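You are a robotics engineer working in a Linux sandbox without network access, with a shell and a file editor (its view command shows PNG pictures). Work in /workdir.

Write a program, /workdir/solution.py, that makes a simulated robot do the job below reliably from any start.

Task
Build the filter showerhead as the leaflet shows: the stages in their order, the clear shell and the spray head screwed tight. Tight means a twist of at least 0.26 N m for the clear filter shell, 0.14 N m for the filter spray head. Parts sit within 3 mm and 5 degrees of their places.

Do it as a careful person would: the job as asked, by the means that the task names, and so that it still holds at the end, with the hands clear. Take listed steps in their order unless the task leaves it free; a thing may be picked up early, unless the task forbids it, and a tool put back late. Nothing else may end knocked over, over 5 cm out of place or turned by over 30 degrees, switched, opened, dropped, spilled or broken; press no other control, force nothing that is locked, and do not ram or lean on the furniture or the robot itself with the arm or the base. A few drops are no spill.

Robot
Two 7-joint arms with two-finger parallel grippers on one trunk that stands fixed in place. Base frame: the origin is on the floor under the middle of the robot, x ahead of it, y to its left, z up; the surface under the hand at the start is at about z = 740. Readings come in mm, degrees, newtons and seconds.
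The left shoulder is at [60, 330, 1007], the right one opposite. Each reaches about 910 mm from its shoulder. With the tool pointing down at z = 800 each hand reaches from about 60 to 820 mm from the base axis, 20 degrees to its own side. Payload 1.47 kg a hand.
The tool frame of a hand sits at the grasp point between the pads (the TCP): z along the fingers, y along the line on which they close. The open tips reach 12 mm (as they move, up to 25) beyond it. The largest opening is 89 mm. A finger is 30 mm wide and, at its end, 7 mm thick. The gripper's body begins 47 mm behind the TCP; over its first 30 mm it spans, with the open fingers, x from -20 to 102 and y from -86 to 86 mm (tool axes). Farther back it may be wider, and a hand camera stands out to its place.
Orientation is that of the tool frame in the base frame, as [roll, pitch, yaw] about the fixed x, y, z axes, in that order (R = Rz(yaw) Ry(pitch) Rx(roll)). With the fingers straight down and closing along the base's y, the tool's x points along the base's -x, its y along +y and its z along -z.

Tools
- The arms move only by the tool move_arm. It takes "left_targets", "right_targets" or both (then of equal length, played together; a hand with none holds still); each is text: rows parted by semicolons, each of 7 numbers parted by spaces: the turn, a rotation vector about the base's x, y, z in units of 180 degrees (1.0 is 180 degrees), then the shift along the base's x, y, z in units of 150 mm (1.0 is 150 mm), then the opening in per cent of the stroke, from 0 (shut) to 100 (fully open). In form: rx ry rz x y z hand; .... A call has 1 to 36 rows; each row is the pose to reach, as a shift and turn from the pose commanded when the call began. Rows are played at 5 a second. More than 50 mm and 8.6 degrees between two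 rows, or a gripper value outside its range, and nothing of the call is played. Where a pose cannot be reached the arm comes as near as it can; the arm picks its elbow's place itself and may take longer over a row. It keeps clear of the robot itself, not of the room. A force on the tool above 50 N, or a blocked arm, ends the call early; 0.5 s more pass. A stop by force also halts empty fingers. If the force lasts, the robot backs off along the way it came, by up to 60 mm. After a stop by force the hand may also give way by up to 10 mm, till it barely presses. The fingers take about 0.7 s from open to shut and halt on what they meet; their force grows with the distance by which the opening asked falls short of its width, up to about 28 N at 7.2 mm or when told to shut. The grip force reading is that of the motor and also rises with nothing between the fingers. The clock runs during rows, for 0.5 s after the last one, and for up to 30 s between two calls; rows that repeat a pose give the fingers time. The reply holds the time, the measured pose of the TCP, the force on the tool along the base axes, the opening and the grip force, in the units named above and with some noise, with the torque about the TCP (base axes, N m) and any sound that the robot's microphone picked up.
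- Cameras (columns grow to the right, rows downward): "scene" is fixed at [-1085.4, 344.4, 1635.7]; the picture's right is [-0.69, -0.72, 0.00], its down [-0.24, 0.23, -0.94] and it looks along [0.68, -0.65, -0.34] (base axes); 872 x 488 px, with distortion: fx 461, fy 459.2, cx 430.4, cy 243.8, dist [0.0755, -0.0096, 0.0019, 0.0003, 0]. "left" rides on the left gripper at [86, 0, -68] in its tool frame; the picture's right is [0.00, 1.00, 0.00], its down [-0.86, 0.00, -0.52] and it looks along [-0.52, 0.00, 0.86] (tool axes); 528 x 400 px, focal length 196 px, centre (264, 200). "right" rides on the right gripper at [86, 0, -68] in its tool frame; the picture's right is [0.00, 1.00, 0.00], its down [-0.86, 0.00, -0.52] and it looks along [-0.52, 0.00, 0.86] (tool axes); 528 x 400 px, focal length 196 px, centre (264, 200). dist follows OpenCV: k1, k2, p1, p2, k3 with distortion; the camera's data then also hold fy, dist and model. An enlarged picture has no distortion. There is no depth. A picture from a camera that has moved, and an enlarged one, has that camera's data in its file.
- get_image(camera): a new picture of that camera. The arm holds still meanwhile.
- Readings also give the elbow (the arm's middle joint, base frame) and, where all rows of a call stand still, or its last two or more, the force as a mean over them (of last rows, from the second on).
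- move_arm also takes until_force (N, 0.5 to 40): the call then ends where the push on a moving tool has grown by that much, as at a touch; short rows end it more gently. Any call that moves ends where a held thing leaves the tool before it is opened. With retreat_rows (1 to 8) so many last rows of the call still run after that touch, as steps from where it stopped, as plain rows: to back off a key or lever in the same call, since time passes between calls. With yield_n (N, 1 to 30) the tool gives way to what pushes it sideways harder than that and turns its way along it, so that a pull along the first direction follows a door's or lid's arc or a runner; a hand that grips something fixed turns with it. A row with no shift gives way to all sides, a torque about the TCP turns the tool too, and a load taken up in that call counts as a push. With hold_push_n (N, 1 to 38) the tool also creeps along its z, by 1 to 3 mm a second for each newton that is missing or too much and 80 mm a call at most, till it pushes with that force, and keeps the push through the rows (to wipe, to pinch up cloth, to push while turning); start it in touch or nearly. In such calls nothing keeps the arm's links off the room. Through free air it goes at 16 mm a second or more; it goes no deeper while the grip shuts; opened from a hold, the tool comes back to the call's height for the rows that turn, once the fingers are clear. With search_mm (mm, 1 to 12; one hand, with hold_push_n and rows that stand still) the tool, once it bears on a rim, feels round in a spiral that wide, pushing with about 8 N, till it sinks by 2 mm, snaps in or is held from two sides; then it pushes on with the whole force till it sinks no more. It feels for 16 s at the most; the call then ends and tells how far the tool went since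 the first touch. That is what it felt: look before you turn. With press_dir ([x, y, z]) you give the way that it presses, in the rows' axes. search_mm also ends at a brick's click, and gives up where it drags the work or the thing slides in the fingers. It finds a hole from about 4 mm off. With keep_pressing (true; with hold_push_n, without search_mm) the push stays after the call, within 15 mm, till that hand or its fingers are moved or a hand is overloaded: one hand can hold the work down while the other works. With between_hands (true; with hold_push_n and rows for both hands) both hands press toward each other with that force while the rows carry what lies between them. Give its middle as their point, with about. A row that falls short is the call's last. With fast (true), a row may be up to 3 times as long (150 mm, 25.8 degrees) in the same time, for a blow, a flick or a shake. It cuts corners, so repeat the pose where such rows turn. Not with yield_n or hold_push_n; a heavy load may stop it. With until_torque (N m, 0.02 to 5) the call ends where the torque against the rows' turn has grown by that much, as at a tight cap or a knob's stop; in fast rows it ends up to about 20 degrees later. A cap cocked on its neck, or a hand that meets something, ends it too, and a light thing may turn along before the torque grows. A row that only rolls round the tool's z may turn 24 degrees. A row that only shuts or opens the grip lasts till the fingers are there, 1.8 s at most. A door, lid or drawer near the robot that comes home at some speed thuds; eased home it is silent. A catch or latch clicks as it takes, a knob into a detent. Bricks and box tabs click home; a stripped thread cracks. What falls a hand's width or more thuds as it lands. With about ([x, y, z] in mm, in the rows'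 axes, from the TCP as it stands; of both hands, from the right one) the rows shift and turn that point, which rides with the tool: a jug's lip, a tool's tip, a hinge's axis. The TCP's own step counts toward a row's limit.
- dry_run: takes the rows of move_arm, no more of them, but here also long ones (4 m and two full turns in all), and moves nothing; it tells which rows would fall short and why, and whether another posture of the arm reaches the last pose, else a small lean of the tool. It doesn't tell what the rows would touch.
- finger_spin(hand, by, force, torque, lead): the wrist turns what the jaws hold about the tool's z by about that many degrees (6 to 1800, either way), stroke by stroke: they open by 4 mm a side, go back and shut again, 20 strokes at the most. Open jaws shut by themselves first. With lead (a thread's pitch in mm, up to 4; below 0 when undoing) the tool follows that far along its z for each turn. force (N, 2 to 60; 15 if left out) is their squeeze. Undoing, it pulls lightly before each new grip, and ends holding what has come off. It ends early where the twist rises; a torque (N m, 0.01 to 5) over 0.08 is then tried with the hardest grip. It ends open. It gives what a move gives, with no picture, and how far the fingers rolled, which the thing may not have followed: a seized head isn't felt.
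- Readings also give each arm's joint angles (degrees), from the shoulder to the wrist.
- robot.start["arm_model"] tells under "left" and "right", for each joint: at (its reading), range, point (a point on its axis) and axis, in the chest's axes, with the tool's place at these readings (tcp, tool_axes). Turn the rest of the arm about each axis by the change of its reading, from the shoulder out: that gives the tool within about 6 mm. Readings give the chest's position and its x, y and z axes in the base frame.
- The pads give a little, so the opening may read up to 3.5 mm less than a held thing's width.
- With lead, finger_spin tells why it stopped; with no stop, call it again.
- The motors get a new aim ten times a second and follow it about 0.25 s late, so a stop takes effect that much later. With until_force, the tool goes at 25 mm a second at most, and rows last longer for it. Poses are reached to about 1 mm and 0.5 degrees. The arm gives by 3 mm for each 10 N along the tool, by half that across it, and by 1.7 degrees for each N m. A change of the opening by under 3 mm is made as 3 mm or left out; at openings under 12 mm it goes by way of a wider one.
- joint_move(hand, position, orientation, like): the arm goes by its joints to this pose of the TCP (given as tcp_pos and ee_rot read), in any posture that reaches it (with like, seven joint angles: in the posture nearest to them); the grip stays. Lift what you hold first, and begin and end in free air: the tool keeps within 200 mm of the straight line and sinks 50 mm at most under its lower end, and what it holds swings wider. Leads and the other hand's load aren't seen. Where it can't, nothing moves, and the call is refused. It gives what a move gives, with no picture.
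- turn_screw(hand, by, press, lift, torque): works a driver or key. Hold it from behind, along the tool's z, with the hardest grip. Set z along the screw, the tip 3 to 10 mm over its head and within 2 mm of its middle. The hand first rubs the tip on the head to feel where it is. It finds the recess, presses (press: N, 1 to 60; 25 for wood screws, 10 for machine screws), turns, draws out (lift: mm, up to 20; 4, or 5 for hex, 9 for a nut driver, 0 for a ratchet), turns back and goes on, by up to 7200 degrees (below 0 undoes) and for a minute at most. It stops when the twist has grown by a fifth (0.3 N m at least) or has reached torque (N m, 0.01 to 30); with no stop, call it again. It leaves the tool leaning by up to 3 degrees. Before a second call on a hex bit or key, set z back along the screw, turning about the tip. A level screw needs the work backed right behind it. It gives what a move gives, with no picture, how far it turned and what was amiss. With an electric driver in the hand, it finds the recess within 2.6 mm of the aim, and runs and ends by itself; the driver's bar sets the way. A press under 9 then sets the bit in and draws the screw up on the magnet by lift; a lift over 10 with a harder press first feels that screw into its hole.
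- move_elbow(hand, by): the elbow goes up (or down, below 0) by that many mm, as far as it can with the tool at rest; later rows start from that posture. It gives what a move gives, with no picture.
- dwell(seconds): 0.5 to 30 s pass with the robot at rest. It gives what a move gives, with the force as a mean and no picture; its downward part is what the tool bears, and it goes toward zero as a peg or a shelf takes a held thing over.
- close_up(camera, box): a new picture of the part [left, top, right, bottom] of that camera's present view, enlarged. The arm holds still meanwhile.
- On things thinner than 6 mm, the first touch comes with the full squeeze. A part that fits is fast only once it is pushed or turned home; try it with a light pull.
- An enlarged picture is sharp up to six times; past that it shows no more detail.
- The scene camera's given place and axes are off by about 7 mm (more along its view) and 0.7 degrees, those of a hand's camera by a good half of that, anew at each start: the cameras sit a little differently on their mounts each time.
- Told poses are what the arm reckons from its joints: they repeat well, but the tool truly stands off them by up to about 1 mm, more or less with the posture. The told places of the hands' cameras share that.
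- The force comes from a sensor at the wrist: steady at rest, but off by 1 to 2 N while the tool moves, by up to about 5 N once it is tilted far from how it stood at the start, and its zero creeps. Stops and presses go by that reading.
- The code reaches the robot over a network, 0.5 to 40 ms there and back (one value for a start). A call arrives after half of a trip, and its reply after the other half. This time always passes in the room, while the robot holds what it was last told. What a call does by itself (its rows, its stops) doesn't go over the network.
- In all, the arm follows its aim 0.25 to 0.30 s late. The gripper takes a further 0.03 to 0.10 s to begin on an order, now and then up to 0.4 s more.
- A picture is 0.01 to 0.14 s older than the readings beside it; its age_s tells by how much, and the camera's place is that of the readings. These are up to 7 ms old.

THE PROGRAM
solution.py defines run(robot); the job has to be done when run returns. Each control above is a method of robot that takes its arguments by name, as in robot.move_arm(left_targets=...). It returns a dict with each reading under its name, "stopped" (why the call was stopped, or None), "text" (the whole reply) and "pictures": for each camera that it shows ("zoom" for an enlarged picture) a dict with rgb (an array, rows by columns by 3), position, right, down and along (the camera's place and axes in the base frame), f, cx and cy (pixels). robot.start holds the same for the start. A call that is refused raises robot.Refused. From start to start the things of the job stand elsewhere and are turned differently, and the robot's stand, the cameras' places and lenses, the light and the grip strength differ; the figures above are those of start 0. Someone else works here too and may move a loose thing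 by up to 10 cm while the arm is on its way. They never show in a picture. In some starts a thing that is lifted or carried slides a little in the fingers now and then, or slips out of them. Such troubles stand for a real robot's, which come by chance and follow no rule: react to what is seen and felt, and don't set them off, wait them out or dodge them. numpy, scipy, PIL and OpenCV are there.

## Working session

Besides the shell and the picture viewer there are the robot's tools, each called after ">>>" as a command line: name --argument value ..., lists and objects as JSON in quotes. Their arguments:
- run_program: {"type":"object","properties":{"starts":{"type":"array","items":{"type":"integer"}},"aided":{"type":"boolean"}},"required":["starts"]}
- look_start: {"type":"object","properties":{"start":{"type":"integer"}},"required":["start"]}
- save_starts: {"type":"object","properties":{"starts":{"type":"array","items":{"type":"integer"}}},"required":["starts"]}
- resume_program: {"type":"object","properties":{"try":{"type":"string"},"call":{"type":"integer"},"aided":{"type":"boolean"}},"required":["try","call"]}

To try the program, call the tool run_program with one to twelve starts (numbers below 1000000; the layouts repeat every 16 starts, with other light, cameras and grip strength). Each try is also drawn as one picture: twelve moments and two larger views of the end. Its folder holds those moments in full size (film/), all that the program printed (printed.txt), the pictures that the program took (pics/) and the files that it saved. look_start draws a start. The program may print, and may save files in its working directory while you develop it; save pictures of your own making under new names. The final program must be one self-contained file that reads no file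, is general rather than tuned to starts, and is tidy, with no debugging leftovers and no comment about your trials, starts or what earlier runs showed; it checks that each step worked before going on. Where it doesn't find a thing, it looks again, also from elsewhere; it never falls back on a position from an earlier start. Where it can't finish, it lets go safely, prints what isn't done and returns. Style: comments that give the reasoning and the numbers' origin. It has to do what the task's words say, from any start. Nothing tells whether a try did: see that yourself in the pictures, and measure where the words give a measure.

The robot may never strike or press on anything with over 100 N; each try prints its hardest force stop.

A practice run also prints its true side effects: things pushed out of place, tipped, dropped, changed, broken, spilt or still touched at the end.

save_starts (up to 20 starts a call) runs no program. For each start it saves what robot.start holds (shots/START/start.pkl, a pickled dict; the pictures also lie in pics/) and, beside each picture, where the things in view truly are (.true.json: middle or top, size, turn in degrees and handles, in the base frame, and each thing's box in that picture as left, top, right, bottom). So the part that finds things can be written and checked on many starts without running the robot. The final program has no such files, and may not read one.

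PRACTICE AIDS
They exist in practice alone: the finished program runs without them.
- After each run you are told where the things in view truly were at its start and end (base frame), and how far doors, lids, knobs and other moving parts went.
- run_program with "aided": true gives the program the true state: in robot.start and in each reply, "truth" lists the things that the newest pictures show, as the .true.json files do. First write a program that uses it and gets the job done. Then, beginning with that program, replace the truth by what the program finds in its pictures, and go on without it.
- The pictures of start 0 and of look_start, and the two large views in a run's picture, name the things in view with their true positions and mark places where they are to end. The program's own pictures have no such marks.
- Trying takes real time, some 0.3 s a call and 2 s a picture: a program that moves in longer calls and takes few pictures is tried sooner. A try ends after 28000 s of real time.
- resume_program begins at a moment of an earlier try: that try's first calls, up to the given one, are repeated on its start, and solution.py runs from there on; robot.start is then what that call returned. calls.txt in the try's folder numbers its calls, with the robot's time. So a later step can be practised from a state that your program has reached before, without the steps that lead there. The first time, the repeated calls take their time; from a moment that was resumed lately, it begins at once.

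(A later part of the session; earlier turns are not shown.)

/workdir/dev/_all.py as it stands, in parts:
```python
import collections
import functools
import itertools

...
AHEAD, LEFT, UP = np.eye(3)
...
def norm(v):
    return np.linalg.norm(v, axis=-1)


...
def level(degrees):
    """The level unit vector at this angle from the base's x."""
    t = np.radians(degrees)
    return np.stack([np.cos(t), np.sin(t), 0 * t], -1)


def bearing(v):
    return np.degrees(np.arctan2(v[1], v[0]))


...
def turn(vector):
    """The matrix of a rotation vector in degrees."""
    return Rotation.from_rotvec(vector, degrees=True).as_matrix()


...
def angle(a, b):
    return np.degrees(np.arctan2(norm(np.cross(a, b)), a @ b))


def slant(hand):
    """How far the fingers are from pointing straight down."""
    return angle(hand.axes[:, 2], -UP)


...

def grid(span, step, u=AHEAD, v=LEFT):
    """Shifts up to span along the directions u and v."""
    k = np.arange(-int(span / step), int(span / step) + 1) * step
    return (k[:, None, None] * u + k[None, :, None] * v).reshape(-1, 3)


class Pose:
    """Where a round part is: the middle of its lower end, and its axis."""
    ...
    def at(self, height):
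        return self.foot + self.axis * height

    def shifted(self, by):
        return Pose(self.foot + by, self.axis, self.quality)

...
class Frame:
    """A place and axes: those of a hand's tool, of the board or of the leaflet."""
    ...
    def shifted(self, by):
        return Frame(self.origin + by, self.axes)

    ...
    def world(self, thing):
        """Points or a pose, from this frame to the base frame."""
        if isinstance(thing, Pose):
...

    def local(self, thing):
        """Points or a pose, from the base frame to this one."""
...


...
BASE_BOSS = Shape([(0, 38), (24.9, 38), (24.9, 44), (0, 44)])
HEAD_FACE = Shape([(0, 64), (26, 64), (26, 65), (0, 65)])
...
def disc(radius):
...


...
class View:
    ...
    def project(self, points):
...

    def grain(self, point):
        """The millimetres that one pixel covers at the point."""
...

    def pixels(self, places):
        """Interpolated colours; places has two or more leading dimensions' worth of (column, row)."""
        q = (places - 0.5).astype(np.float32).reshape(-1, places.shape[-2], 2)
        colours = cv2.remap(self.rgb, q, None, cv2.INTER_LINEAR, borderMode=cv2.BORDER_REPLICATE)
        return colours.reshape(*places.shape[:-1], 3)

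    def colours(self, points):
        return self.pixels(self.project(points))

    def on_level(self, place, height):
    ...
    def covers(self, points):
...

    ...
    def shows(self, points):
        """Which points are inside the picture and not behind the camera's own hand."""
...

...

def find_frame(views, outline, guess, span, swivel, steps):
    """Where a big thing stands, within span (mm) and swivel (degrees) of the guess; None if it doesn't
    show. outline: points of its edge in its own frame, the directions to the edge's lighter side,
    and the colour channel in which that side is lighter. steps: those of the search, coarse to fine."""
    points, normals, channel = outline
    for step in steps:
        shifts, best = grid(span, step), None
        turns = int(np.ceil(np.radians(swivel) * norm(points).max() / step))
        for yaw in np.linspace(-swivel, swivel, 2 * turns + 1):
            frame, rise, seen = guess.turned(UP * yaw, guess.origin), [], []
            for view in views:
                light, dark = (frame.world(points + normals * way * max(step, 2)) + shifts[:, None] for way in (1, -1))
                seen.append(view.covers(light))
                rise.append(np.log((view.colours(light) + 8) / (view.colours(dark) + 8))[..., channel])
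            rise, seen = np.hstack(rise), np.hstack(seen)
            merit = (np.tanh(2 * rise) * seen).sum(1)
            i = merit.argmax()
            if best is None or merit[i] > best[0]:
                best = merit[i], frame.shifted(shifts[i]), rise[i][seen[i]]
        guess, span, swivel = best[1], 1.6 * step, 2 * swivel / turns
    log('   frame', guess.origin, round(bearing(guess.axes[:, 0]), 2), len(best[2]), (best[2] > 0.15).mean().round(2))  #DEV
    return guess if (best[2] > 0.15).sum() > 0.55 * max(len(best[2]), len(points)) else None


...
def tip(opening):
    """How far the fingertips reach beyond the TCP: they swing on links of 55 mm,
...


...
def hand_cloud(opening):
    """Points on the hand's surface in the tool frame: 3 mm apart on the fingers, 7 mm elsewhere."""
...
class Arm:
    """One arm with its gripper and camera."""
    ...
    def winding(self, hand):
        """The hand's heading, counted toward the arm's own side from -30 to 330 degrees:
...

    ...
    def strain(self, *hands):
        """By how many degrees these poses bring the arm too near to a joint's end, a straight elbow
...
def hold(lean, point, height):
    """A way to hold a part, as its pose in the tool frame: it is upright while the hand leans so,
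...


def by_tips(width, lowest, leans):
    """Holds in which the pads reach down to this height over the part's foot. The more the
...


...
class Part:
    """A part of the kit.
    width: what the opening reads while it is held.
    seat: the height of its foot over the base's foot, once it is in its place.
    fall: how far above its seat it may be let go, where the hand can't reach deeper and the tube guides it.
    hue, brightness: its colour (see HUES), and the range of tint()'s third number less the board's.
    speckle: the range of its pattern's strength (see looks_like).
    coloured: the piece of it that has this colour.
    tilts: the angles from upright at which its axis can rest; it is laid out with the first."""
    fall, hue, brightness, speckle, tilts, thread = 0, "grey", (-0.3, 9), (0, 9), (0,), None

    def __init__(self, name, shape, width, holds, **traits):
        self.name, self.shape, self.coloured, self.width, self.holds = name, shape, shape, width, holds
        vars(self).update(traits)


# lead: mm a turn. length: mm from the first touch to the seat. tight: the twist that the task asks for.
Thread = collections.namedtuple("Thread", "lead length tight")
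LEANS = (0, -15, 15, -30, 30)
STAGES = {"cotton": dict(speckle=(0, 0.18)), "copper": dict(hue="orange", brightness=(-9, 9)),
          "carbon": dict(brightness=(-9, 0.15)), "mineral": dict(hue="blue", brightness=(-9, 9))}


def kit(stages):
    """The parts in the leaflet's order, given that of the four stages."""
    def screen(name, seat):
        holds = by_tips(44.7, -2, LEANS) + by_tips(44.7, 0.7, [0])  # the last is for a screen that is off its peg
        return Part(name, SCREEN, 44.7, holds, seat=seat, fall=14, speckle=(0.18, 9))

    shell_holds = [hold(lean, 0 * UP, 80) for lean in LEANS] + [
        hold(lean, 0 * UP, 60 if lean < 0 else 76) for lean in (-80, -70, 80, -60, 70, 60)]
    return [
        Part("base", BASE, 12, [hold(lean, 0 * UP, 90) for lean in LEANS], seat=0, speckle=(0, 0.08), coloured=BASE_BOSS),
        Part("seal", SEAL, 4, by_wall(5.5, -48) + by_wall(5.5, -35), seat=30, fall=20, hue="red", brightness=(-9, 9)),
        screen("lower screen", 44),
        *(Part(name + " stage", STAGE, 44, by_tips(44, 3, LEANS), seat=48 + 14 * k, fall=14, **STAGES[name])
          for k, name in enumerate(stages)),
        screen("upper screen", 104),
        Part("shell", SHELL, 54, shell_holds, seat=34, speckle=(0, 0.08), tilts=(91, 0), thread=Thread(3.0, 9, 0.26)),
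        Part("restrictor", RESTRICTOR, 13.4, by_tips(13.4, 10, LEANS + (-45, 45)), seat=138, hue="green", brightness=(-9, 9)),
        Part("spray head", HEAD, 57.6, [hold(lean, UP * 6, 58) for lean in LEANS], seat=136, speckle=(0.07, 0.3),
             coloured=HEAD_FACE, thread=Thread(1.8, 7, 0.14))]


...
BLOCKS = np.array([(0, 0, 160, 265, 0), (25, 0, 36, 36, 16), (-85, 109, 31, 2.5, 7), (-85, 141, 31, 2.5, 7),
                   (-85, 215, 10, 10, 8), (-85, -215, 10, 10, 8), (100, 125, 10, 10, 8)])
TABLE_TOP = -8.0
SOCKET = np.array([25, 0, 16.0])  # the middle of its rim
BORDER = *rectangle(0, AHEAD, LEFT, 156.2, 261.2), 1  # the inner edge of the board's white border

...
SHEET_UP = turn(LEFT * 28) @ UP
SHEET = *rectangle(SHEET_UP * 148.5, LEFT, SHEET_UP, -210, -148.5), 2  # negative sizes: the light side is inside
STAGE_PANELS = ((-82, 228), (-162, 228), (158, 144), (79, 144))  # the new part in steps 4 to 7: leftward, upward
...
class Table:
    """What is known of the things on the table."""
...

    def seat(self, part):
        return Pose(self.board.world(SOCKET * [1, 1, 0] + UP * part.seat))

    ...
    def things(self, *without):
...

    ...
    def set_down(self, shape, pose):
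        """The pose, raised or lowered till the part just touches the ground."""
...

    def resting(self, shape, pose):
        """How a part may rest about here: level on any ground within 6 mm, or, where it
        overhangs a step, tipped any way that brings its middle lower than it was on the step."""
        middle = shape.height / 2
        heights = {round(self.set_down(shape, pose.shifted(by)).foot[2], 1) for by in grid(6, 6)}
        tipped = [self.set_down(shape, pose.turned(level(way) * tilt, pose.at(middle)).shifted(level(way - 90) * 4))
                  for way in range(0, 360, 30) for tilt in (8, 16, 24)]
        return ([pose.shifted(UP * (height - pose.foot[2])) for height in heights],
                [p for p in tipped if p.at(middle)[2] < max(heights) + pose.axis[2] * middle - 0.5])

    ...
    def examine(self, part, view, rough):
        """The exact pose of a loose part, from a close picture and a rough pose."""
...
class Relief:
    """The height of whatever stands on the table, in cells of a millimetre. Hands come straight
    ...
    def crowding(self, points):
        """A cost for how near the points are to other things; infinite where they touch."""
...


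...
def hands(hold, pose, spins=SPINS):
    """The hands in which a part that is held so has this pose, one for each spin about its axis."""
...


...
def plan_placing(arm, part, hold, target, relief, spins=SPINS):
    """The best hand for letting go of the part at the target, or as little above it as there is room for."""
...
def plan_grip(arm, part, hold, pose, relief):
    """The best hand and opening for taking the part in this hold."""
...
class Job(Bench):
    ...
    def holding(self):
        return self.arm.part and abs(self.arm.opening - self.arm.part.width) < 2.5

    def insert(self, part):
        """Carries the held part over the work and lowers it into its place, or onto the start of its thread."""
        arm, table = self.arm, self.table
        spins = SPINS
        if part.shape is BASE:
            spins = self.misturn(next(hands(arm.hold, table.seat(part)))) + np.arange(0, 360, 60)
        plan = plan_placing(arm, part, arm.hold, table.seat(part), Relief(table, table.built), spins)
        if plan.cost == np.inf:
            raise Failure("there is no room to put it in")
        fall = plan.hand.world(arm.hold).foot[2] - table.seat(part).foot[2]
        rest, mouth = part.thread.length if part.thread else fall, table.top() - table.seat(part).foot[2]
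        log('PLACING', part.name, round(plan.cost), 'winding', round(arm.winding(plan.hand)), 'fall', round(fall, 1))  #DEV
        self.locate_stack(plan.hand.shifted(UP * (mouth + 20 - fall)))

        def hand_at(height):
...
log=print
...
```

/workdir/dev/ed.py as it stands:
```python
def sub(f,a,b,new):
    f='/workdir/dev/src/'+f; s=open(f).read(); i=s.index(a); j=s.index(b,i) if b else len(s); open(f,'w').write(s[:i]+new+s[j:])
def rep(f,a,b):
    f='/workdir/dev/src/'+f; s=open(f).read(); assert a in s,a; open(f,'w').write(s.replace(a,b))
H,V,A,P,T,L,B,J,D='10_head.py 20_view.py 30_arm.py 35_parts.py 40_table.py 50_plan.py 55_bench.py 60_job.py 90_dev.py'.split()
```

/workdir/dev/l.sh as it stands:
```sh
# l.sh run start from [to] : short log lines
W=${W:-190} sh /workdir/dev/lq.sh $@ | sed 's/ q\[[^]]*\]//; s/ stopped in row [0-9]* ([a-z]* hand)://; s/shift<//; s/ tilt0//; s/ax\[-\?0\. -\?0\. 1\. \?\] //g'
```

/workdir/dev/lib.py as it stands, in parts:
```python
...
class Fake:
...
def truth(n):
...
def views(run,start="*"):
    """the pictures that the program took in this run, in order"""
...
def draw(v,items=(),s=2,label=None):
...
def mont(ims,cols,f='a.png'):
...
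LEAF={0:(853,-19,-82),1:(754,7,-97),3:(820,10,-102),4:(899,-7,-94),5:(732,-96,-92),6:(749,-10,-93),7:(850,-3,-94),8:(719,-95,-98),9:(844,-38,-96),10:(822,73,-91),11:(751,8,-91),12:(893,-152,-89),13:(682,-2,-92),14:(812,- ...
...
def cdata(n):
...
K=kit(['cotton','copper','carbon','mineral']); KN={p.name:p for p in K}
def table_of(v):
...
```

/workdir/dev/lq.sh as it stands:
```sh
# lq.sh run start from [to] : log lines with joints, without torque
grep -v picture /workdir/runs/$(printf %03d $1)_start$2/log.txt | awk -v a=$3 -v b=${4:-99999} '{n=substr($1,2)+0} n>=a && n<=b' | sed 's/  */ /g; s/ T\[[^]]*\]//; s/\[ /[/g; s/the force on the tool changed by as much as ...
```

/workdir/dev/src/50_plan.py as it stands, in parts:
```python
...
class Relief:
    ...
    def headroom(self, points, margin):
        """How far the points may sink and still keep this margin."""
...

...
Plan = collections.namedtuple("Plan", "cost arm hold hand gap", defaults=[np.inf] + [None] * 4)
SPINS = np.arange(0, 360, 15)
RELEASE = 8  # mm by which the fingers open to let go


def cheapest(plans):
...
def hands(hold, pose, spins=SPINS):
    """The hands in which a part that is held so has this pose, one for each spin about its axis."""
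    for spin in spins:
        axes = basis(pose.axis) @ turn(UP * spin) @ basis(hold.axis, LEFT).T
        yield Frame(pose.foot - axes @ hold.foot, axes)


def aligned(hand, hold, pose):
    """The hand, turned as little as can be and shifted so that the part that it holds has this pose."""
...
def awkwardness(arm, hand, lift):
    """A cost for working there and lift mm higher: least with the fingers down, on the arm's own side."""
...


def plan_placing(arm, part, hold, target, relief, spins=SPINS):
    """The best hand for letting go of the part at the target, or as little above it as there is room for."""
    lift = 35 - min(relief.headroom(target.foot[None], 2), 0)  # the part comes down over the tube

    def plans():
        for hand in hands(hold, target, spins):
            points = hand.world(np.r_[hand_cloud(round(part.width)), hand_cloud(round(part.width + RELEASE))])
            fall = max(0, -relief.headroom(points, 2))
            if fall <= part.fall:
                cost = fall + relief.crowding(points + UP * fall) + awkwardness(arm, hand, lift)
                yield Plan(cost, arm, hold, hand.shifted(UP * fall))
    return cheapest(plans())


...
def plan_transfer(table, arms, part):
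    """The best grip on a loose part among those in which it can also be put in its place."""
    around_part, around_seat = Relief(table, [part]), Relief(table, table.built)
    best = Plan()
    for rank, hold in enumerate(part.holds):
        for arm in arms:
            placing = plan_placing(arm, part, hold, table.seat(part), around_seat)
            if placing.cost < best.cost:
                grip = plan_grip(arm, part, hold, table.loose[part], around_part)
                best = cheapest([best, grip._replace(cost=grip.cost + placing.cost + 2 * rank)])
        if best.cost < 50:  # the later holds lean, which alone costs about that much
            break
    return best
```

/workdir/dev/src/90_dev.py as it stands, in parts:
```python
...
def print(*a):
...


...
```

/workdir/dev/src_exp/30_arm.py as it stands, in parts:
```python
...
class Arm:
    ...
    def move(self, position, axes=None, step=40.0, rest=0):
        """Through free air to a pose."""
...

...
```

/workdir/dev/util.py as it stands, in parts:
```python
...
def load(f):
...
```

View /workdir/dev/a.png

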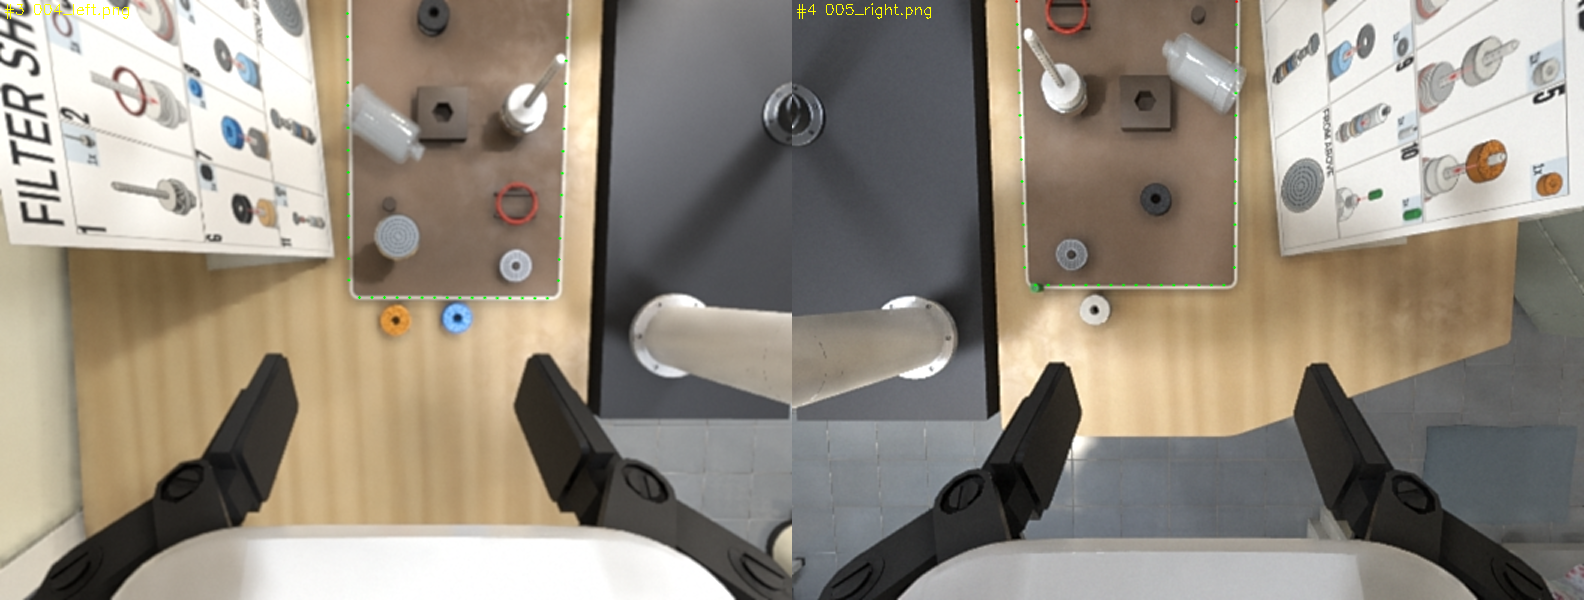

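```bash
cd /workdir/dev && python - <<'E'
from ed import *
rep(V,'''    def pixels(self, places):
        """Interpolated colours; places has two or more leading dimensions' worth of (column, row)."""
        q = (places - 0.5).astype(np.float32).reshape(-1, places.shape[-2], 2)
        colours = cv2.remap(self.rgb, q, None, cv2.INTER_LINEAR, borderMode=cv2.BORDER_REPLICATE)
        return colours.reshape(*places.shape[:-1], 3)

    def colours(self, points):
        return self.pixels(self.project(points))
''','''    def pixels(self, places, reach=0):
        """Interpolated colours at an array of (column, row); given a reach, the lightest within so many pixels."""
        q = (places - 0.5).astype(np.float32).reshape(-1, places.shape[-2], 2)
        rgb = cv2.dilate(self.rgb, disc(reach)) if reach else self.rgb
        return cv2.remap(rgb, q, None, cv2.INTER_LINEAR, borderMode=cv2.BORDER_REPLICATE).reshape(*places.shape[:-1], 3)

    def colours(self, points, reach=0):
        return self.pixels(self.project(points), reach)
''')
rep(V,'''                light, dark = (frame.world(points + normals * way * max(step, 2)) + shifts[:, None] for way in (1, -1))
                seen.append(view.covers(light))
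                rise.append(np.log((view.colours(light) + 8) / (view.colours(dark) + 8))[..., channel])
''','''                light, dark = (frame.world(points + normals * by) + shifts[:, None] for by in (2, -max(step, 2)))
                reach = 0.7 * step / view.grain(guess.origin)  # a thin light line mustn't fall between two steps
                seen.append(view.covers(light))
                rise.append(np.log((view.colours(light, reach) + 8) / (view.colours(dark) + 8))[..., channel])
''')
E
cat > t20.py <<'E'
from lib import *
import _all
from multiprocessing import Pool
def one(a):
    run,n=a; V=views(run,n); out=[]
    _all.log=lambda *a: out.append(a[-2:])
    T=truth(n%16); b=np.array(T['board']['centre'])
    f=find_frame(V[:2],BORDER,Frame([480,0,748],np.eye(3)),240,15,(10,))
    s=f"{run} {n} {None if f is None else (f.origin-b)[:2]} {out[-1][1]}"
    if run>=39 and f:
        l=find_frame([V[2]],SHEET,f.shifted([220,0,TABLE_TOP]),140,25,(10,3.3,1.1)); L=LEAF[n%16]
        s+=f" leaf {None if l is None else (l.world(np.array([96.5,0,0]))[:2]-L[:2]).round()} {out[-1][1]}"
        W=[v for v in V if v.info['why']=='survey'][:2]
        if W:
            g=find_frame(W,BORDER,Frame(*W[0].info['board']),12,2,(3,1)); s+=f" fine {(g.origin-b)[:2].round(1)} {out[-1][1]}"
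    return s
jobs=[(35 if n<4 else 36,n) for n in range(16)]+[(int(d.split('/')[-1][:3]),int(d.split('start')[-1])) for r in (40,45,49) for d in glob.glob(f'/workdir/runs/0{r}_start*')]
with Pool(6) as p: print(*p.map(one,jobs),sep='\n')
E
nproc; time python t20.py
```

```text
2multiprocessing.pool.RemoteTraceback: 
"""
Traceback (most recent call last):
  File "/workdir/dev/t20.py", line 11, in one
    l=find_frame([V[2]],SHEET,f.shifted([220,0,TABLE_TOP]),140,25,(10,3.3,1.1)); L=LEAF[n%16]
                                                                                   ~~~~^^^^^^
KeyError: 2
"""

The above exception was the direct cause of the following exception:

Traceback (most recent call last):
  File "/workdir/dev/t20.py", line 18, in <module>
    with Pool(6) as p: print(*p.map(one,jobs),sep='\n')
                              ~~~~~^^^^^^^^^^
KeyError: 2

real	1m10.242s
user	1m55.509s
sys	0m18.491s
```

```bash
cd /workdir/dev && sed -i 's/L=LEAF\[n%16\]/L=LEAF.get(n%16,(0,0))/; s/Pool(6)/Pool(2)/' t20.py && time OMP_NUM_THREADS=1 python t20.py | paste - - | cut -c1-200
```

```text
35 0 [-5. -1.] 0.95	35 1 [-4.  0.] 0.97
35 2 [-5. -5.] 0.97	35 3 [-9. -4.] 0.88
36 4 [5. 4.] 0.96	36 5 [-4.  0.] 0.81
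36 6 [-4.  0.] 0.95	36 7 [6. 0.] 0.92
36 8 [6. 0.] 0.95	36 9 [ 4. -3.] 0.9
36 10 [6. 0.] 0.94	36 11 [6. 0.] 0.96
36 12 [5. 8.] 0.95	36 13 [-4.  0.] 0.96
36 14 [-1.  1.] 0.89	36 15 [6. 0.] 0.95
40 8 [6. 0.] 0.95 leaf [5. 7.] 0.66 fine [-1.5  0.4] 0.99	40 7 [6. 0.] 0.87 leaf [5. 6.] 0.69 fine [0.1 0.6] 0.93
40 2 [-5. -5.] 0.99 leaf [ 867. -189.] 0.73 fine [0.4 0.1] 0.86	40 4 [5. 4.] 0.98 leaf [-4.  1.] 0.75 fine [0.2 0.1] 0.95
40 1 [-4.  0.] 0.98 leaf [5. 8.] 0.75 fine [-0.3 -0.5] 0.92	40 9 [ 4. -3.] 0.9 leaf [ 2. -1.] 0.66 fine [-0.4  1.6] 0.88
45 17 [-4.  0.] 0.88 leaf [-0. -6.] 0.72 fine [0. 0.] 0.93	45 20 [5. 4.] 0.92 leaf [ 7. -0.] 0.72 fine [ 0.3 -0.3] 0.93
45 29 [6. 0.] 0.96 leaf [ 7. -2.] 0.66 fine [ 0.2 -1.5] 0.96	45 24 [6. 0.] 1.0 leaf [9. 2.] 0.62 fine [0.2 0.2] 1.0
45 18 [5. 5.] 0.96 leaf [ 854. -177.] 0.61 fine [-0.5  0.9] 0.95	45 26 [-4.  0.] 0.94 leaf [1. 7.] 0.72 fine [-0.5 -0.2] 0.89
49 32 [-5. -1.] 0.96 leaf [ 2. -3.] 0.64 fine [-0.2 -0. ] 0.97	49 37 [-4.  0.] 0.94 leaf [ 8. -5.] 0.61 fine [ 0.4 -0.1] 0.9
49 47 [-4.  0.] 0.96 leaf [5. 6.] 0.7	49 45 [  6. -10.] 0.98 leaf [ 0. -1.] 0.62 fine [0. 0.] 0.93
49 44 [ -5. -12.] 0.94 leaf [15. -2.] 0.7 fine [-0.7 -0.7] 0.95	49 46 [-1. -9.] 0.91 leaf [8. 3.] 0.64 fine [-0.5 -0.6] 0.89
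49 36 [ 5. 14.] 0.93 leaf [-5.  4.] 0.66 fine [0.2 0.5] 0.94	49 34 [ 5. -5.] 0.96 leaf [ 867. -179.] 0.67 fine [-0.4  0.9] 0.93
49 42 [-4.  0.] 0.93 leaf [ 8. -0.] 0.67 fine [-0.3 -0.2] 0.89	49 39 [-4.  0.] 0.9 leaf [8. 5.] 0.67 fine [-1.3  0.5] 0.93
49 40 [6. 0.] 1.0 leaf [13.  2.] 0.7 fine [ 0.4 -0.8] 1.0	49 35 [ 1. -4.] 0.93 leaf [ 3. -0.] 0.69 fine [ 0.8 -0.4] 0.89
real	1m14.964s
user	1m57.025s
sys	0m16.388s
```

```bash
cd /workdir/dev && sh l.sh 49 37 412 460 | grep -v 'follow<\|still\|frame\|STACK' | cut -c1-210
```

```text
#416 PLAN spray head left 23 hold 0 winding 90 gap 75.6
#418 INSPECT spray head [529.2 107.6 748.1] q0.84 -> [528.3 98.7 747.6] q0.18 ERR[63.3 -5.3 -10.9] true tilt 143 yaw -52.0
#418 PRINT Trouble with the spray head: the spray head isn't where it was.
#423 candidate spray head [252.2 17.9 739.7] q0.48 -> [259.6 20.1 739.7] q0.13 ERR[-227.4 -85.9 -7.8] true tilt 180 yaw -46.0
#424 candidate spray head [246.1 -254.9 739.7] q0.47 -> [240. -254.5 739.7] q0.13 ERR[-247. -360.5 -7.8] true tilt 180 yaw -46.0
#425 candidate spray head [249.7 -106. 739.7] q0.45 -> [259.3 -102.3 739.7] q0.14 ERR[-227.7 -208.3 -7.8] true tilt 180 yaw -46.0
#426 candidate spray head [244.3 279.9 739.7] q0.44 -> [253.9 287. 739.7] q0.09 ERR[-233.1 181. -7.8] true tilt 180 yaw -46.0
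#427 candidate spray head [132.7 -309.9 739.7] q0.42 -> [123.8 -304.6 739.8] q0.16 ERR[-363.2 -410.6 -7.7] true tilt 180 yaw -46.0
#428 candidate spray head [139.4 288.9 739.7] q0.42 -> [139.6 290.9 739.7] q0.14 ERR[-347.4 184.9 -7.8] true tilt 180 yaw -46.0
#433 candidate spray head [229. -98.6 739.7] q0.59 -> [221.1 -105.7 739.6] q0.19 ERR[-265.9 -211.7 -7.9] true tilt 180 yaw -46.0
#434 candidate spray head [225.3 -259.6 739.7] q0.53 -> [225.9 -252.3 739.7] q0.17 ERR[-261.1 -358.3 -7.8] true tilt 180 yaw -46.0
#435 candidate spray head [227.8 -13.5 739.7] q0.52 -> [219.4 -7.3 739.7] q0.16 ERR[-267.6 -113.4 -7.8] true tilt 180 yaw -46.0
#436 candidate spray head [226.5 139.7 739.7] q0.51 -> [225.1 146.9 739.7] q0.14 ERR[-261.9 40.9 -7.8] true tilt 180 yaw -46.0
#437 candidate spray head [229.5 312.6 739.7] q0.48 -> [219.6 321.9 739.7] q0.11 ERR[-267.4 215.9 -7.8] true tilt 180 yaw -46.0
#438 candidate spray head [131.7 69.7 739.7] q0.45 -> [140.9 74.7 739.7] q0.05 ERR[-346.1 -31.3 -7.8] true tilt 180 yaw -46.0
#443 candidate spray head [761.9 107.4 739.7] q0.62 -> [761.5 104.5 739.6] q0.19 ERR[274.5 -1.5 -7.9] true tilt 180 yaw -46.0
#444 candidate spray head [348.8 -592.9 739.7] q0.50 -> [342.8 -599.3 739.7] q0.17 ERR[-144.3 -705.3 -7.8] true tilt 180 yaw -46.0
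#445 candidate spray head [588.8 -593.3 739.7] q0.45 -> [583.1 -598.7 739.7] q0.19 ERR[96.1 -704.7 -7.8] true tilt 180 yaw -46.0
#446 candidate spray head [890.8 580.1 739.7] q0.42 -> [883.2 581.3 739.8] q0.12 ERR[396.2 475.3 -7.7] true tilt 180 yaw -46.0
#447 candidate spray head [485. -590.5 739.7] q0.42 -> [492.6 -599.6 739.7] q0.10 ERR[5.6 -705.6 -7.8] true tilt 180 yaw -46.0
#448 candidate spray head [983.3 -245. 739.7] q0.40 -> [992.3 -249.9 739.7] q0.18 ERR[505.3 -355.9 -7.8] true tilt 180 yaw -46.0
#453 candidate spray head [239.8 46.8 739.7] q0.59 -> [244. 42.8 739.7] q0.14 ERR[-243. -63.2 -7.8] true tilt 180 yaw -46.0
#454 candidate spray head [236.9 261.9 739.7] q0.57 -> [245.7 261. 739.7] q0.09 ERR[-241.3 155. -7.8] true tilt 180 yaw -46.0
#455 candidate spray head [237.2 -319.4 739.7] q0.54 -> [231.1 -310.6 739.6] q0.17 ERR[-255.9 -416.6 -7.9] true tilt 180 yaw -46.0
#456 candidate spray head [238. -136.4 739.7] q0.51 -> [244.9 -133.1 739.8] q0.15 ERR[-242.1 -239.1 -7.7] true tilt 180 yaw -46.0
#457 candidate spray head [386.7 -581.8 739.7] q0.42 -> [390.5 -577. 739.7] q0.12 ERR[-96.5 -683. -7.8] true tilt 180 yaw -46.0
#458 candidate spray head [234.4 492.6 739.7] q0.40 -> [224.2 484.1 739.7] q0.12 ERR[-262.8 378.1 -7.8] true tilt 180 yaw -46.0
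#458 PRINT Trouble with the spray head: it isn't in sight.
```

```bash
cd /workdir/dev && sh lq.sh 49 37 412 420 | grep -v 'still\|frame\|STACK' | cut -c1-210; grep -n '^41[5-8]' ../runs/049_start37/calls.txt | cut -c1-900; cat > t21.py <<'E'
from lib import *
V=views(49,37)
W=[v for v in V if 413<=v.n<=422]
for v in W: t=v.info['truths']['head']; print(v.n,v.info['why'],t['centre'],t['tilt'],t['n'])
mont([draw(v,s=1) for v in W if v.side=='left'],3)
E
python t21.py
```

```text
#412 follow<travel<survey<pick r t752 p[444.5 -386.2 1087.3] w90 tilt28 F[-0.7 0.9 -1.6] op21.1 g0.0 q[-45 -12 19 111 28 94 -119]
#413 follow<travel<survey<pick l t754 p[444.7 204.3 1087.4] w90 tilt28 F[0.3 0.8 0.7] op52.3 g0.1 q[-41 -22 35 118 40 87 -103]
#416 follow<travel<park<use r t758 p[329.6 -429.9 1067.9] w60 tilt0 F[-0.1 0.1 -1.1] op21.1 g0.1 q[-43 -40 16 133 10 86 -152]
#416 PLAN spray head left 23 hold 0 winding 90 gap 75.6
#417 follow<travel<pick l t760 p[529.6 107.8 882.8] w90 tilt0 F[-0.1 0.5 0.2] op75.1 g0.0 q[-23 23 53 112 -22 55 -49]
#418 INSPECT spray head [529.2 107.6 748.1] ax[-0. 0. 1.] q0.84 -> [528.3 98.7 747.6] ax[-0. 0. 1.] q0.18 ERR[63.3 -5.3 -10.9] true tilt 143 yaw -52.0
#418 PRINT Trouble with the spray head: the spray head isn't where it was.
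#419 follow<travel<survey<pick l t763 p[445. 204.7 1087.1] w90 tilt28 F[0.4 0.4 0.9] op75.1 g0.0 q[-45 -24 38 118 41 88 -104]
#420 follow<travel<survey<pick r t766 p[444.5 -385. 1088. ] w90 tilt28 F[-1. 0.2 -1.6] op21.1 g0.1 q[-46 -12 19 111 28 94 -118]
415:415 754.9 s close_up
416:416 758.2 s move_arm
417:417 760.9 s move_arm
418:418 760.9 s close_up
414 survey [529.0, 108.0, 780.0] 0 414
415 survey [529.0, 108.0, 780.0] 0 415
418 inspect [465.0, 104.0, 791.0] 143 418
421 survey [487.0, 106.0, 780.0] 180 421
422 survey [487.0, 106.0, 780.0] 180 422
```

View /workdir/dev/a.png

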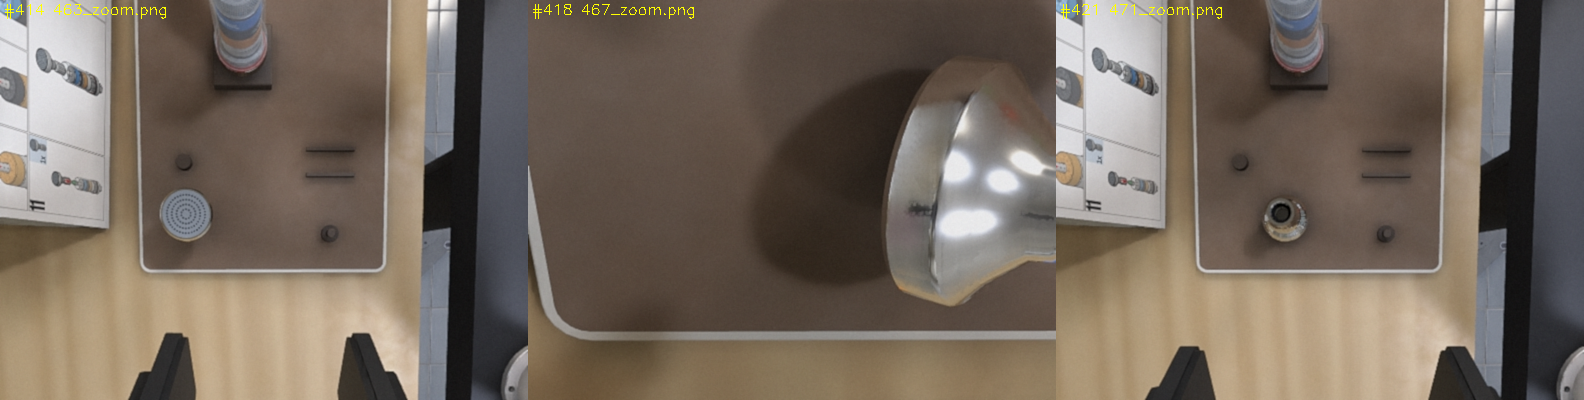

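```bash
cd /workdir/dev; cat > t22.py <<'E'
from lib import *
ims=[]
for n in (39,44,45):
    V=views(49,n); v=V[-1]; tb=table_of(v); r=Fake(n%16); r.start['arm_model']=V[0].info['model']; arms=Arm(r,'left'),Arm(r,'right'); p=KN['shell']
    print(n,tb.loose[p],bearing(tb.loose[p].axis).round(),tb.seat(p).foot)
    a,b=Relief(tb,[p]),Relief(tb,tb.built)
    for h,l in zip(p.holds[5:],(-80,-70,80,-60,70,60)):
        o=[]
        for arm in arms:
            pl=plan_placing(arm,p,h,tb.seat(p),b); g=plan_grip(arm,p,h,tb.loose[p],a)
            hd=min(hands(h,tb.loose[p]),key=slant)
            o.append(f"{arm.side} place {pl.cost:.0f} w{arm.winding(pl.hand) if pl.hand else 0:.0f} grip {g.cost:.0f} (w{arm.winding(hd):.0f} strain {arm.strain(hd):.0f} crowd {a.crowding(hd.world(hand_cloud(63)))})")
        print('  ',l,*o)
    ims.append(draw([w for w in V if w.side=='right' and w.info['why']=='survey'][-1],s=1))
mont(ims,3)
print(arms[0].model['range'])
E
python t22.py
```

```text
39 [613.6 -37.7 776.7] ax[ 0.99 -0.15 -0.03] q0.00 -8.0 [568.56 -39.28 781.26]
   -80 left place 78 w75 grip inf (w172 strain inf crowd inf) right place 75 w75 grip inf (w188 strain 8 crowd inf)
   -70 left place 70 w60 grip inf (w172 strain inf crowd inf) right place 68 w60 grip inf (w188 strain inf crowd inf)
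   80 left place 79 w45 grip inf (w-8 strain inf crowd 80) right place 76 w60 grip inf (w8 strain inf crowd 80)
   -60 left place 62 w60 grip inf (w172 strain inf crowd inf) right place 60 w60 grip inf (w188 strain inf crowd inf)
   70 left place 70 w60 grip inf (w-8 strain inf crowd 45) right place 67 w75 grip inf (w8 strain inf crowd 45)
   60 left place 62 w60 grip inf (w-8 strain inf crowd inf) right place 59 w75 grip inf (w8 strain inf crowd inf)
44 [ 637.7 -165.6  777.2] ax[ 0.7   0.71 -0.04] q0.00 45.0 [610.33 -68.45 781.01]
   -80 left place 82 w210 grip inf (w225 strain inf crowd inf) right place 78 w225 grip inf (w135 strain 0 crowd inf)
   -70 left place 70 w90 grip inf (w225 strain inf crowd inf) right place 70 w210 grip inf (w135 strain inf crowd inf)
   80 left place 80 w30 grip inf (w45 strain inf crowd 45) right place 75 w60 grip inf (w315 strain inf crowd 45)
   -60 left place 62 w90 grip inf (w225 strain inf crowd inf) right place 58 w90 grip inf (w135 strain inf crowd inf)
   70 left place 72 w30 grip inf (w45 strain inf crowd 15) right place 66 w75 grip inf (w315 strain inf crowd 15)
   60 left place 63 w45 grip inf (w45 strain inf crowd inf) right place 58 w75 grip inf (w315 strain inf crowd inf)
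45 [464.6 -95.8 776.1] ax[-0.29  0.96 -0.02] q0.00 107.0 [418.7   59.68 781.31]
   -80 left place 102 w225 grip inf (w287 strain 6 crowd inf) right place 84 w225 grip inf (w73 strain 0 crowd inf)
   -70 left place 86 w225 grip inf (w287 strain 16 crowd inf) right place 74 w225 grip inf (w73 strain 0 crowd inf)
   80 left place 76 w45 grip inf (w107 strain 7 crowd inf) right place 79 w60 grip inf (w253 strain 0 crowd inf)
   -60 left place 69 w225 grip inf (w287 strain 18 crowd inf) right place 62 w75 grip inf (w73 strain 0 crowd inf)
   70 left place 67 w60 grip inf (w107 strain 16 crowd inf) right place 71 w60 grip inf (w253 strain 0 crowd inf)
   60 left place 59 w60 grip inf (w107 strain 17 crowd inf) right place 62 w75 grip inf (w253 strain 0 crowd inf)
[[-175.  175.]
 [-116.  118.]
 [-175.  175.]
 [  -3.  181.]
 [-175.  175.]
 [ -95.  178.]
 [-175.  175.]]
```

View /workdir/dev/a.png

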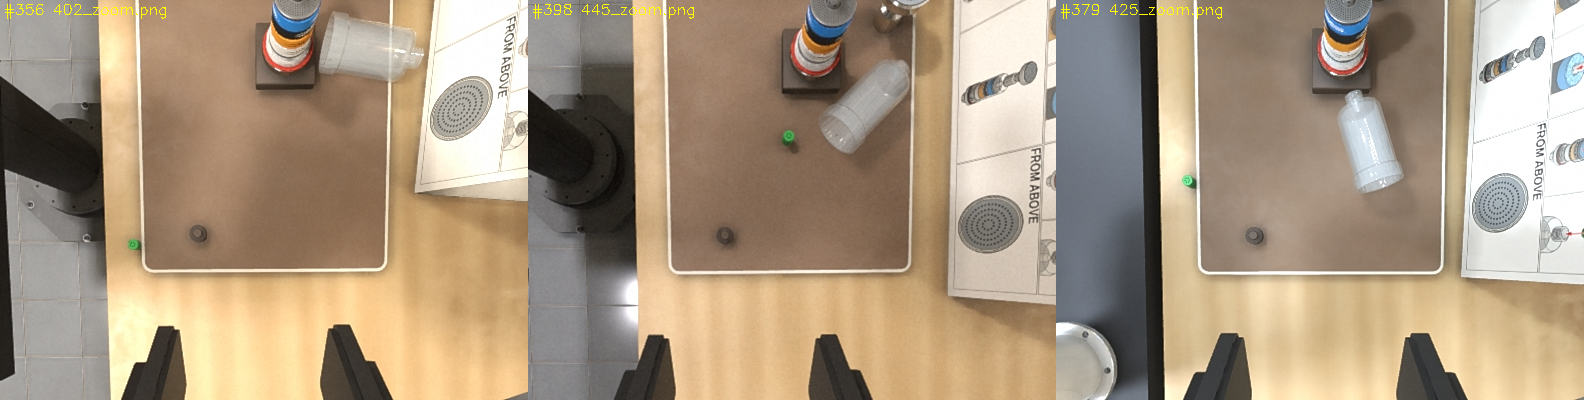

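```bash
cd /workdir/dev && grep -h ' PLAN ' ../runs/049*/log.txt | awk '{n=$3; for(i=4;i<=NF;i++) if($i=="hold"){c=$(i-1); h=$(i+1)}; a[n]=a[n]" "c"/"h} END{for(k in a) print k":"a[k]}'; python - <<'E'
from ed import *
rep(V,'''def find_frame(views, outline, guess, span, swivel, steps):
    """Where a big thing stands, within span (mm) and swivel (degrees) of the guess; None if it doesn't
    show. outline: points of its edge in its own frame, the directions to the edge's lighter side,
    and the colour channel in which that side is lighter. steps: those of the search, coarse to fine."""
    points, normals, channel = outline''','''def find_frame(views, outline, guess, span, swivel, steps):
    """Where a big thing stands, within span (mm) and swivel (degrees) of the guess; None if it doesn't show.
    outline: points of its edge in its own frame, the directions to the edge's lighter side, the colour channel
    in which that side is lighter, and the share of it that has to show. steps: those of the search, coarse to fine."""
    points, normals, channel, share = outline''')
rep(V,'> 0.55 * max(len','> share * max(len')
rep(T,'261.2), 1  #','261.2), 1, 0.7  #')
rep(T,'-148.5), 2  #','-148.5), 2, 0.4  #')
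rep(J,'''        return self.arm.part and abs(self.arm.opening - self.arm.part.width) < 2.5''','''        """The opening may read up to 3.5 mm less than a held thing's width."""
        part = self.arm.part
        return part and max(part.width - 4.2, part.width / 2) < self.arm.opening < part.width + 2''')
rep(P,'STAGE, 44, by_tips(44, 3, LEANS)','STAGE, 44.9, by_tips(44.9, 3, LEANS)')
rep(P,'''    tilts: the angles from upright at which its axis can rest; it is laid out with the first."""
    fall, hue, brightness, speckle, tilts, thread = 0, "grey", (-0.3, 9), (0, 9), (0,), None
''','''    tilts: the angles from upright at which its axis can rest, from the one it is laid out with to the most awkward.
    waist: the height at which it is held for moving it from one of these to another."""
    fall, hue, brightness, speckle, tilts, thread, waist = 0, "grey", (-0.3, 9), (0, 9), (0,), None, None
''')
rep(P,'''        vars(self).update(traits)
''','''        vars(self).update(traits)

    def moving_holds(self):
        """Its usual holds, and holds from every direction: by the pads' middle, or near a corner where the ground is close."""
        points = [(x, 0, tip(self.width) - depth) for x, depth in ((0, 10), (-11, 4), (11, 4))] if self.waist else []
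        return self.holds + [hold(lean, point, self.waist) for point in points for lean in range(-165, 180, 15)]

    def mirrors(self, axis):
        """Whether it lies so that mostly its chrome shows."""
        return self.coloured is not self.shape and axis[2] < 0.8
''')
rep(P,'''speckle=(0, 0.08), coloured=BASE_BOSS),''','''speckle=(0, 0.08), coloured=BASE_BOSS,
             tilts=(0, 52, 104.5), waist=75),''')
rep(P,'''tilts=(91, 0), thread=Thread(3.0, 9, 0.26)),''','''tilts=(91, 0), waist=55,
             thread=Thread(3.0, 9, 0.26)),''')
rep(P,'''coloured=HEAD_FACE, thread''','''coloured=HEAD_FACE, tilts=(0, 75, 180), waist=57, thread''')
rep(P,'''seat=48 + 14 * k, fall=14, **STAGES[name])
          for k, name in enumerate(stages)),''','''seat=48 + 14 * k, fall=14, tilts=(0, 90), waist=7,
               **STAGES[name]) for k, name in enumerate(stages)),''')
rep(T,'''    def seat(self, part):''','''    def supposing(self, built, moved):
        """The table as it would be with these parts built, and with others moved (to None: taken away)."""
        other = copy.copy(self)
        other.built = built
        other.loose = {part: pose for part, pose in {**self.loose, **moved}.items() if pose and part not in built}
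        return other

    def seat(self, part):''')
rep(H,'import collections\n','import collections\nimport copy\n')
rep(T,'''    def resting(self, shape, pose):''','''    def free_spots(self, part):
        """On each half of the board, the spot farthest from the other things, the blocks and the work."""
        spots = grid(215, 5, AHEAD * 0.5)
        blocks = norm(np.maximum(abs(spots[:, None, :2] - BLOCKS[1:, :2]) - BLOCKS[1:, 2:4], 0)).min(1)
        others = [norm((self.board.world(spots) - pose.at(other.shape.height / 2))[:, :2]) for other, pose in self.things(part)]
        room = np.min([2.2 * blocks, 0.6 * norm(spots - SOCKET), *others], 0)  # the higher a thing, the more room it asks
        return [self.board.world(spots[(room * (side * spots[:, 1] > 0)).argmax()]) for side in (1, -1)]

    def resting(self, shape, pose):''')
rep(H,'''def grid(span''','''def attitudes(tilt, step):
    """The axes that have this tilt from upright, step degrees apart."""
    return [turn(level(way) * tilt) @ UP for way in range(0, 360, step if tilt % 180 else 360)]


def grid(span''')
rep(L,'''        yield Frame(pose.foot - axes @ hold.foot, axes)


def aligned''','''        if axes[2, 2] < 0.05:  # never from below
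            yield Frame(pose.foot - axes @ hold.foot, axes)


def aligned''')
open('src/50_plan.py','a').write('''
def plan_move(table, arms, part, before):
    """For a part that can't go straight onto the parts before it: the plans for taking it and for laying
    it down where it can, or at least in a less awkward attitude. None if there is no such move."""
    pose, middle = table.loose[part], part.shape.height / 2
    around, without = Relief(table, [part]), Relief(table.supposing(table.built, {part: None}))
    grips = [plan_grip(arm, part, hold, pose, around) for hold in part.moving_holds() for arm in arms]
    grips = [grip._replace(cost=grip.cost + 0.2 * rank) for rank, grip in enumerate(grips) if grip.cost < np.inf]
    present = np.argmin(abs(np.array(part.tilts) - angle(pose.axis, UP)))
    for tilt in part.tilts[:present + 1] if grips else ():
        moves = []
        for spot, axis in itertools.product(table.free_spots(part), attitudes(tilt, 45)):
            target = table.set_down(part.shape, Pose(spot - axis * middle, axis))
            onward = plan_transfer(table.supposing(before, {part: target}), arms, part).cost
            if onward < CRAMPED or tilt != part.tilts[present]:
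                for grip in grips:
                    placing = plan_placing(grip.arm, part, grip.hold, target, without, fall=0)
                    # Along the base's y a lying part can be taken again from either end.
                    moves.append((grip.cost + placing.cost + min(onward, 1000) + 40 * abs(axis[0]), grip, placing))
        cost, *plans = min(moves, key=lambda move: move[0], default=[np.inf])
        if cost < np.inf:
            return plans
    return None

''')
rep(L,'''def plan_placing(arm, part, hold, target, relief, spins=SPINS):
    """The best hand for letting go of the part at the target, or as little above it as there is room for."""''','''def plan_placing(arm, part, hold, target, relief, fall, spins=SPINS):
    """The best hand for letting go of the part at the target, or up to fall mm above it where there is no room."""''')
rep(L,'''            fall = max(0, -relief.headroom(points, 2))
            if fall <= part.fall:
                cost = fall + relief.crowding(points + UP * fall) + awkwardness(arm, hand, lift)
                yield Plan(cost, arm, hold, hand.shifted(UP * fall))''','''            above = max(0, -relief.headroom(points, 2))
            if above <= fall:
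                cost = above + relief.crowding(points + UP * above) + awkwardness(arm, hand, lift)
                yield Plan(cost, arm, hold, hand.shifted(UP * above))''')
rep(L,'table.seat(part), around_seat)','table.seat(part), around_seat, part.fall)')
rep(J,'Relief(table, table.built), spins)','Relief(table, table.built), part.fall, spins)')
rep(L,'''RELEASE = 8  # mm by which the fingers open to let go
''','''RELEASE = 8  # mm by which the fingers open to let go
CRAMPED = 150  # from this cost on, a plan has only a few millimetres or degrees to spare
''')
E
cat > t23.py <<'E'
from lib import *
import time,_all
_all.log=lambda *a:0
W=pickle.load(open('frames.pkl','rb'))
def start_table(n):
    T=truth(n); V=cdata(n)
    tb=Table(W[n][0]); tb.leaflet=W[n][1]
    for p,k in zip(K,'base seal screen0 cotton copper carbon mineral screen1 shell restrictor head'.split()):
        t=T[k]; c=np.array(t['centre'],float); P=Pose(c-UP*p.shape.height/2)
        v=min(V[4:-1],key=lambda v:norm(c-v.info['truth']['centre']))
        if k=='shell':
            P=max([q for h in V[2:4] for q in tb.spot(p,h,p.tilts[:1]) if norm(q.at(55)-c)<20],key=lambda q:q.quality); P=tb.examine(p,v,P)
        elif t['tilt']>2: P=tb.examine(p,v,P)
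        tb.loose[p]=P
    return {p.name:(q.foot,q.axis) for p,q in tb.loose.items()}
if not os.path.exists('starts.pkl'): pickle.dump({n:start_table(n) for n in range(16)},open('starts.pkl','wb'))
S=pickle.load(open('starts.pkl','rb'))
def setup(n):
    r=Fake(n); arms=Arm(r,'left'),Arm(r,'right'); tb=Table(W[n][0]); tb.leaflet=W[n][1]; tb.loose={KN[k]:Pose(*q) for k,q in S[n].items()}
    if n==8: tb.built=K[:1]; del tb.loose[K[0]]
    return tb,arms
def show(tb,p,m):
    if not m: return 'NO MOVE'
    g,q=m; t=q.hand.world(q.hold)
    return f"{g.arm.side} grip {g.cost:.0f} w{g.arm.winding(g.hand):.0f} sl{slant(g.hand):.0f} place {q.cost:.0f} w{g.arm.winding(q.hand):.0f} sl{slant(q.hand):.0f} at {tb.board.local(t.at(p.shape.height/2)).round()[:2]} ax {t.axis.round(1)}"
if __name__=='__main__':
  for n in map(int,sys.argv[1:]):
    tb,arms=setup(n); p=KN['shell']; t=time.time(); c=plan_transfer(tb.supposing(K[:8],{}),arms,p).cost
    print(n,round(c,0),show(tb,p,plan_move(tb,arms,p,K[:8])) if c>CRAMPED else '',round(time.time()-t),'s',flush=True)
E
export OMP_NUM_THREADS=1; python t23.py; (python t23.py 0 1 2 3 4 5 6 7 & python t23.py 8 9 10 11 12 13 14 15; wait) | sort -n
```

```text
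base: 16/0 17/0 22/0 22/0 17/0 20/0 24/0 20/0 20/0 22/0
lower: 28/0 33/0 36/0 34/0 36/0 31/0 40/0 34/0 32/0 38/0 38/0
restrictor: 20/0 29/0 24/0 19/0 21/0 154/6 21/0
upper: 26/0 19/0 29/0 17/0 28/0 23/0 36/0 16/0 37/0 27/0
mineral: 22/0 24/0 37/0 24/0 28/0 22/0 30/0 23/0 26/0 23/0
spray: 21/0 17/0 17/0 15/0 65/2 23/0 24/0 25/0
shell: 108/7 174/7 106/6 118/7 161/5 113/9 126/7
cotton: 11/0 43/0 30/0 14/0 21/0 20/0 48/0 53/0 35/0 12/0 22/0 17/0
carbon: 17/0 29/0 26/0 25/0 23/0 44/1 27/0 22/0 52/0 31/0
copper: 23/0 20/0 23/0 51/1 26/0 23/0 17/0 14/0 14/0 14/0 14/0 14/0 23/0 13/0 32/0
seal: 118/0 118/0 132/0 119/0 128/0 121/0 144/0 127/0 119/0 127/0 121/0
Still running in the background as job /tmp/bash_jobs.1000/c4baa62811e7 (pid 8167).
```

```bash
tail -n 16 /tmp/bash_jobs.1000/c4baa62811e7/stdout; tail -5 /tmp/bash_jobs.1000/c4baa62811e7/stderr
```

```text
0 110.0  5 s
1 110.0  5 s
2 194.0 right grip 92 w185 sl0 place 2 w90 sl1 at [  42. -215.] ax [ 0. -1. -0.] 121 s
3 121.0  6 s
4 118.0  5 s
5 161.0 right grip 15 w70 sl2 place 9 w270 sl1 at [ 108. -215.] ax [ 0. -1. -0.] 140 s
6 116.0  6 s
7 inf right grip 40 w188 sl2 place 7 w90 sl1 at [ -62. -125.] ax [ 0.  1. -0.] 128 s
8 113.0  5 s
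9 159.0 left grip 25 w121 sl1 place 6 w90 sl1 at [ 42. 185.] ax [ 0.  1. -0.] 157 s
10 109.0  7 s
11 inf right grip 19 w89 sl1 place 11 w90 sl1 at [ -85. -115.] ax [ 0.  1. -0.] 145 s
12 inf right grip 18 w139 sl2 place 5 w90 sl1 at [ 108. -200.] ax [ 0.  1. -0.] 124 s
13 inf left grip 26 w107 sl1 place 5 w90 sl1 at [ 72. 185.] ax [ 0.  1. -0.] 144 s
14 111.0  5 s
15 inf right grip 23 w34 sl2 place 7 w90 sl1 at [ 108. -215.] ax [ 0.  1. -0.] 132 s
```

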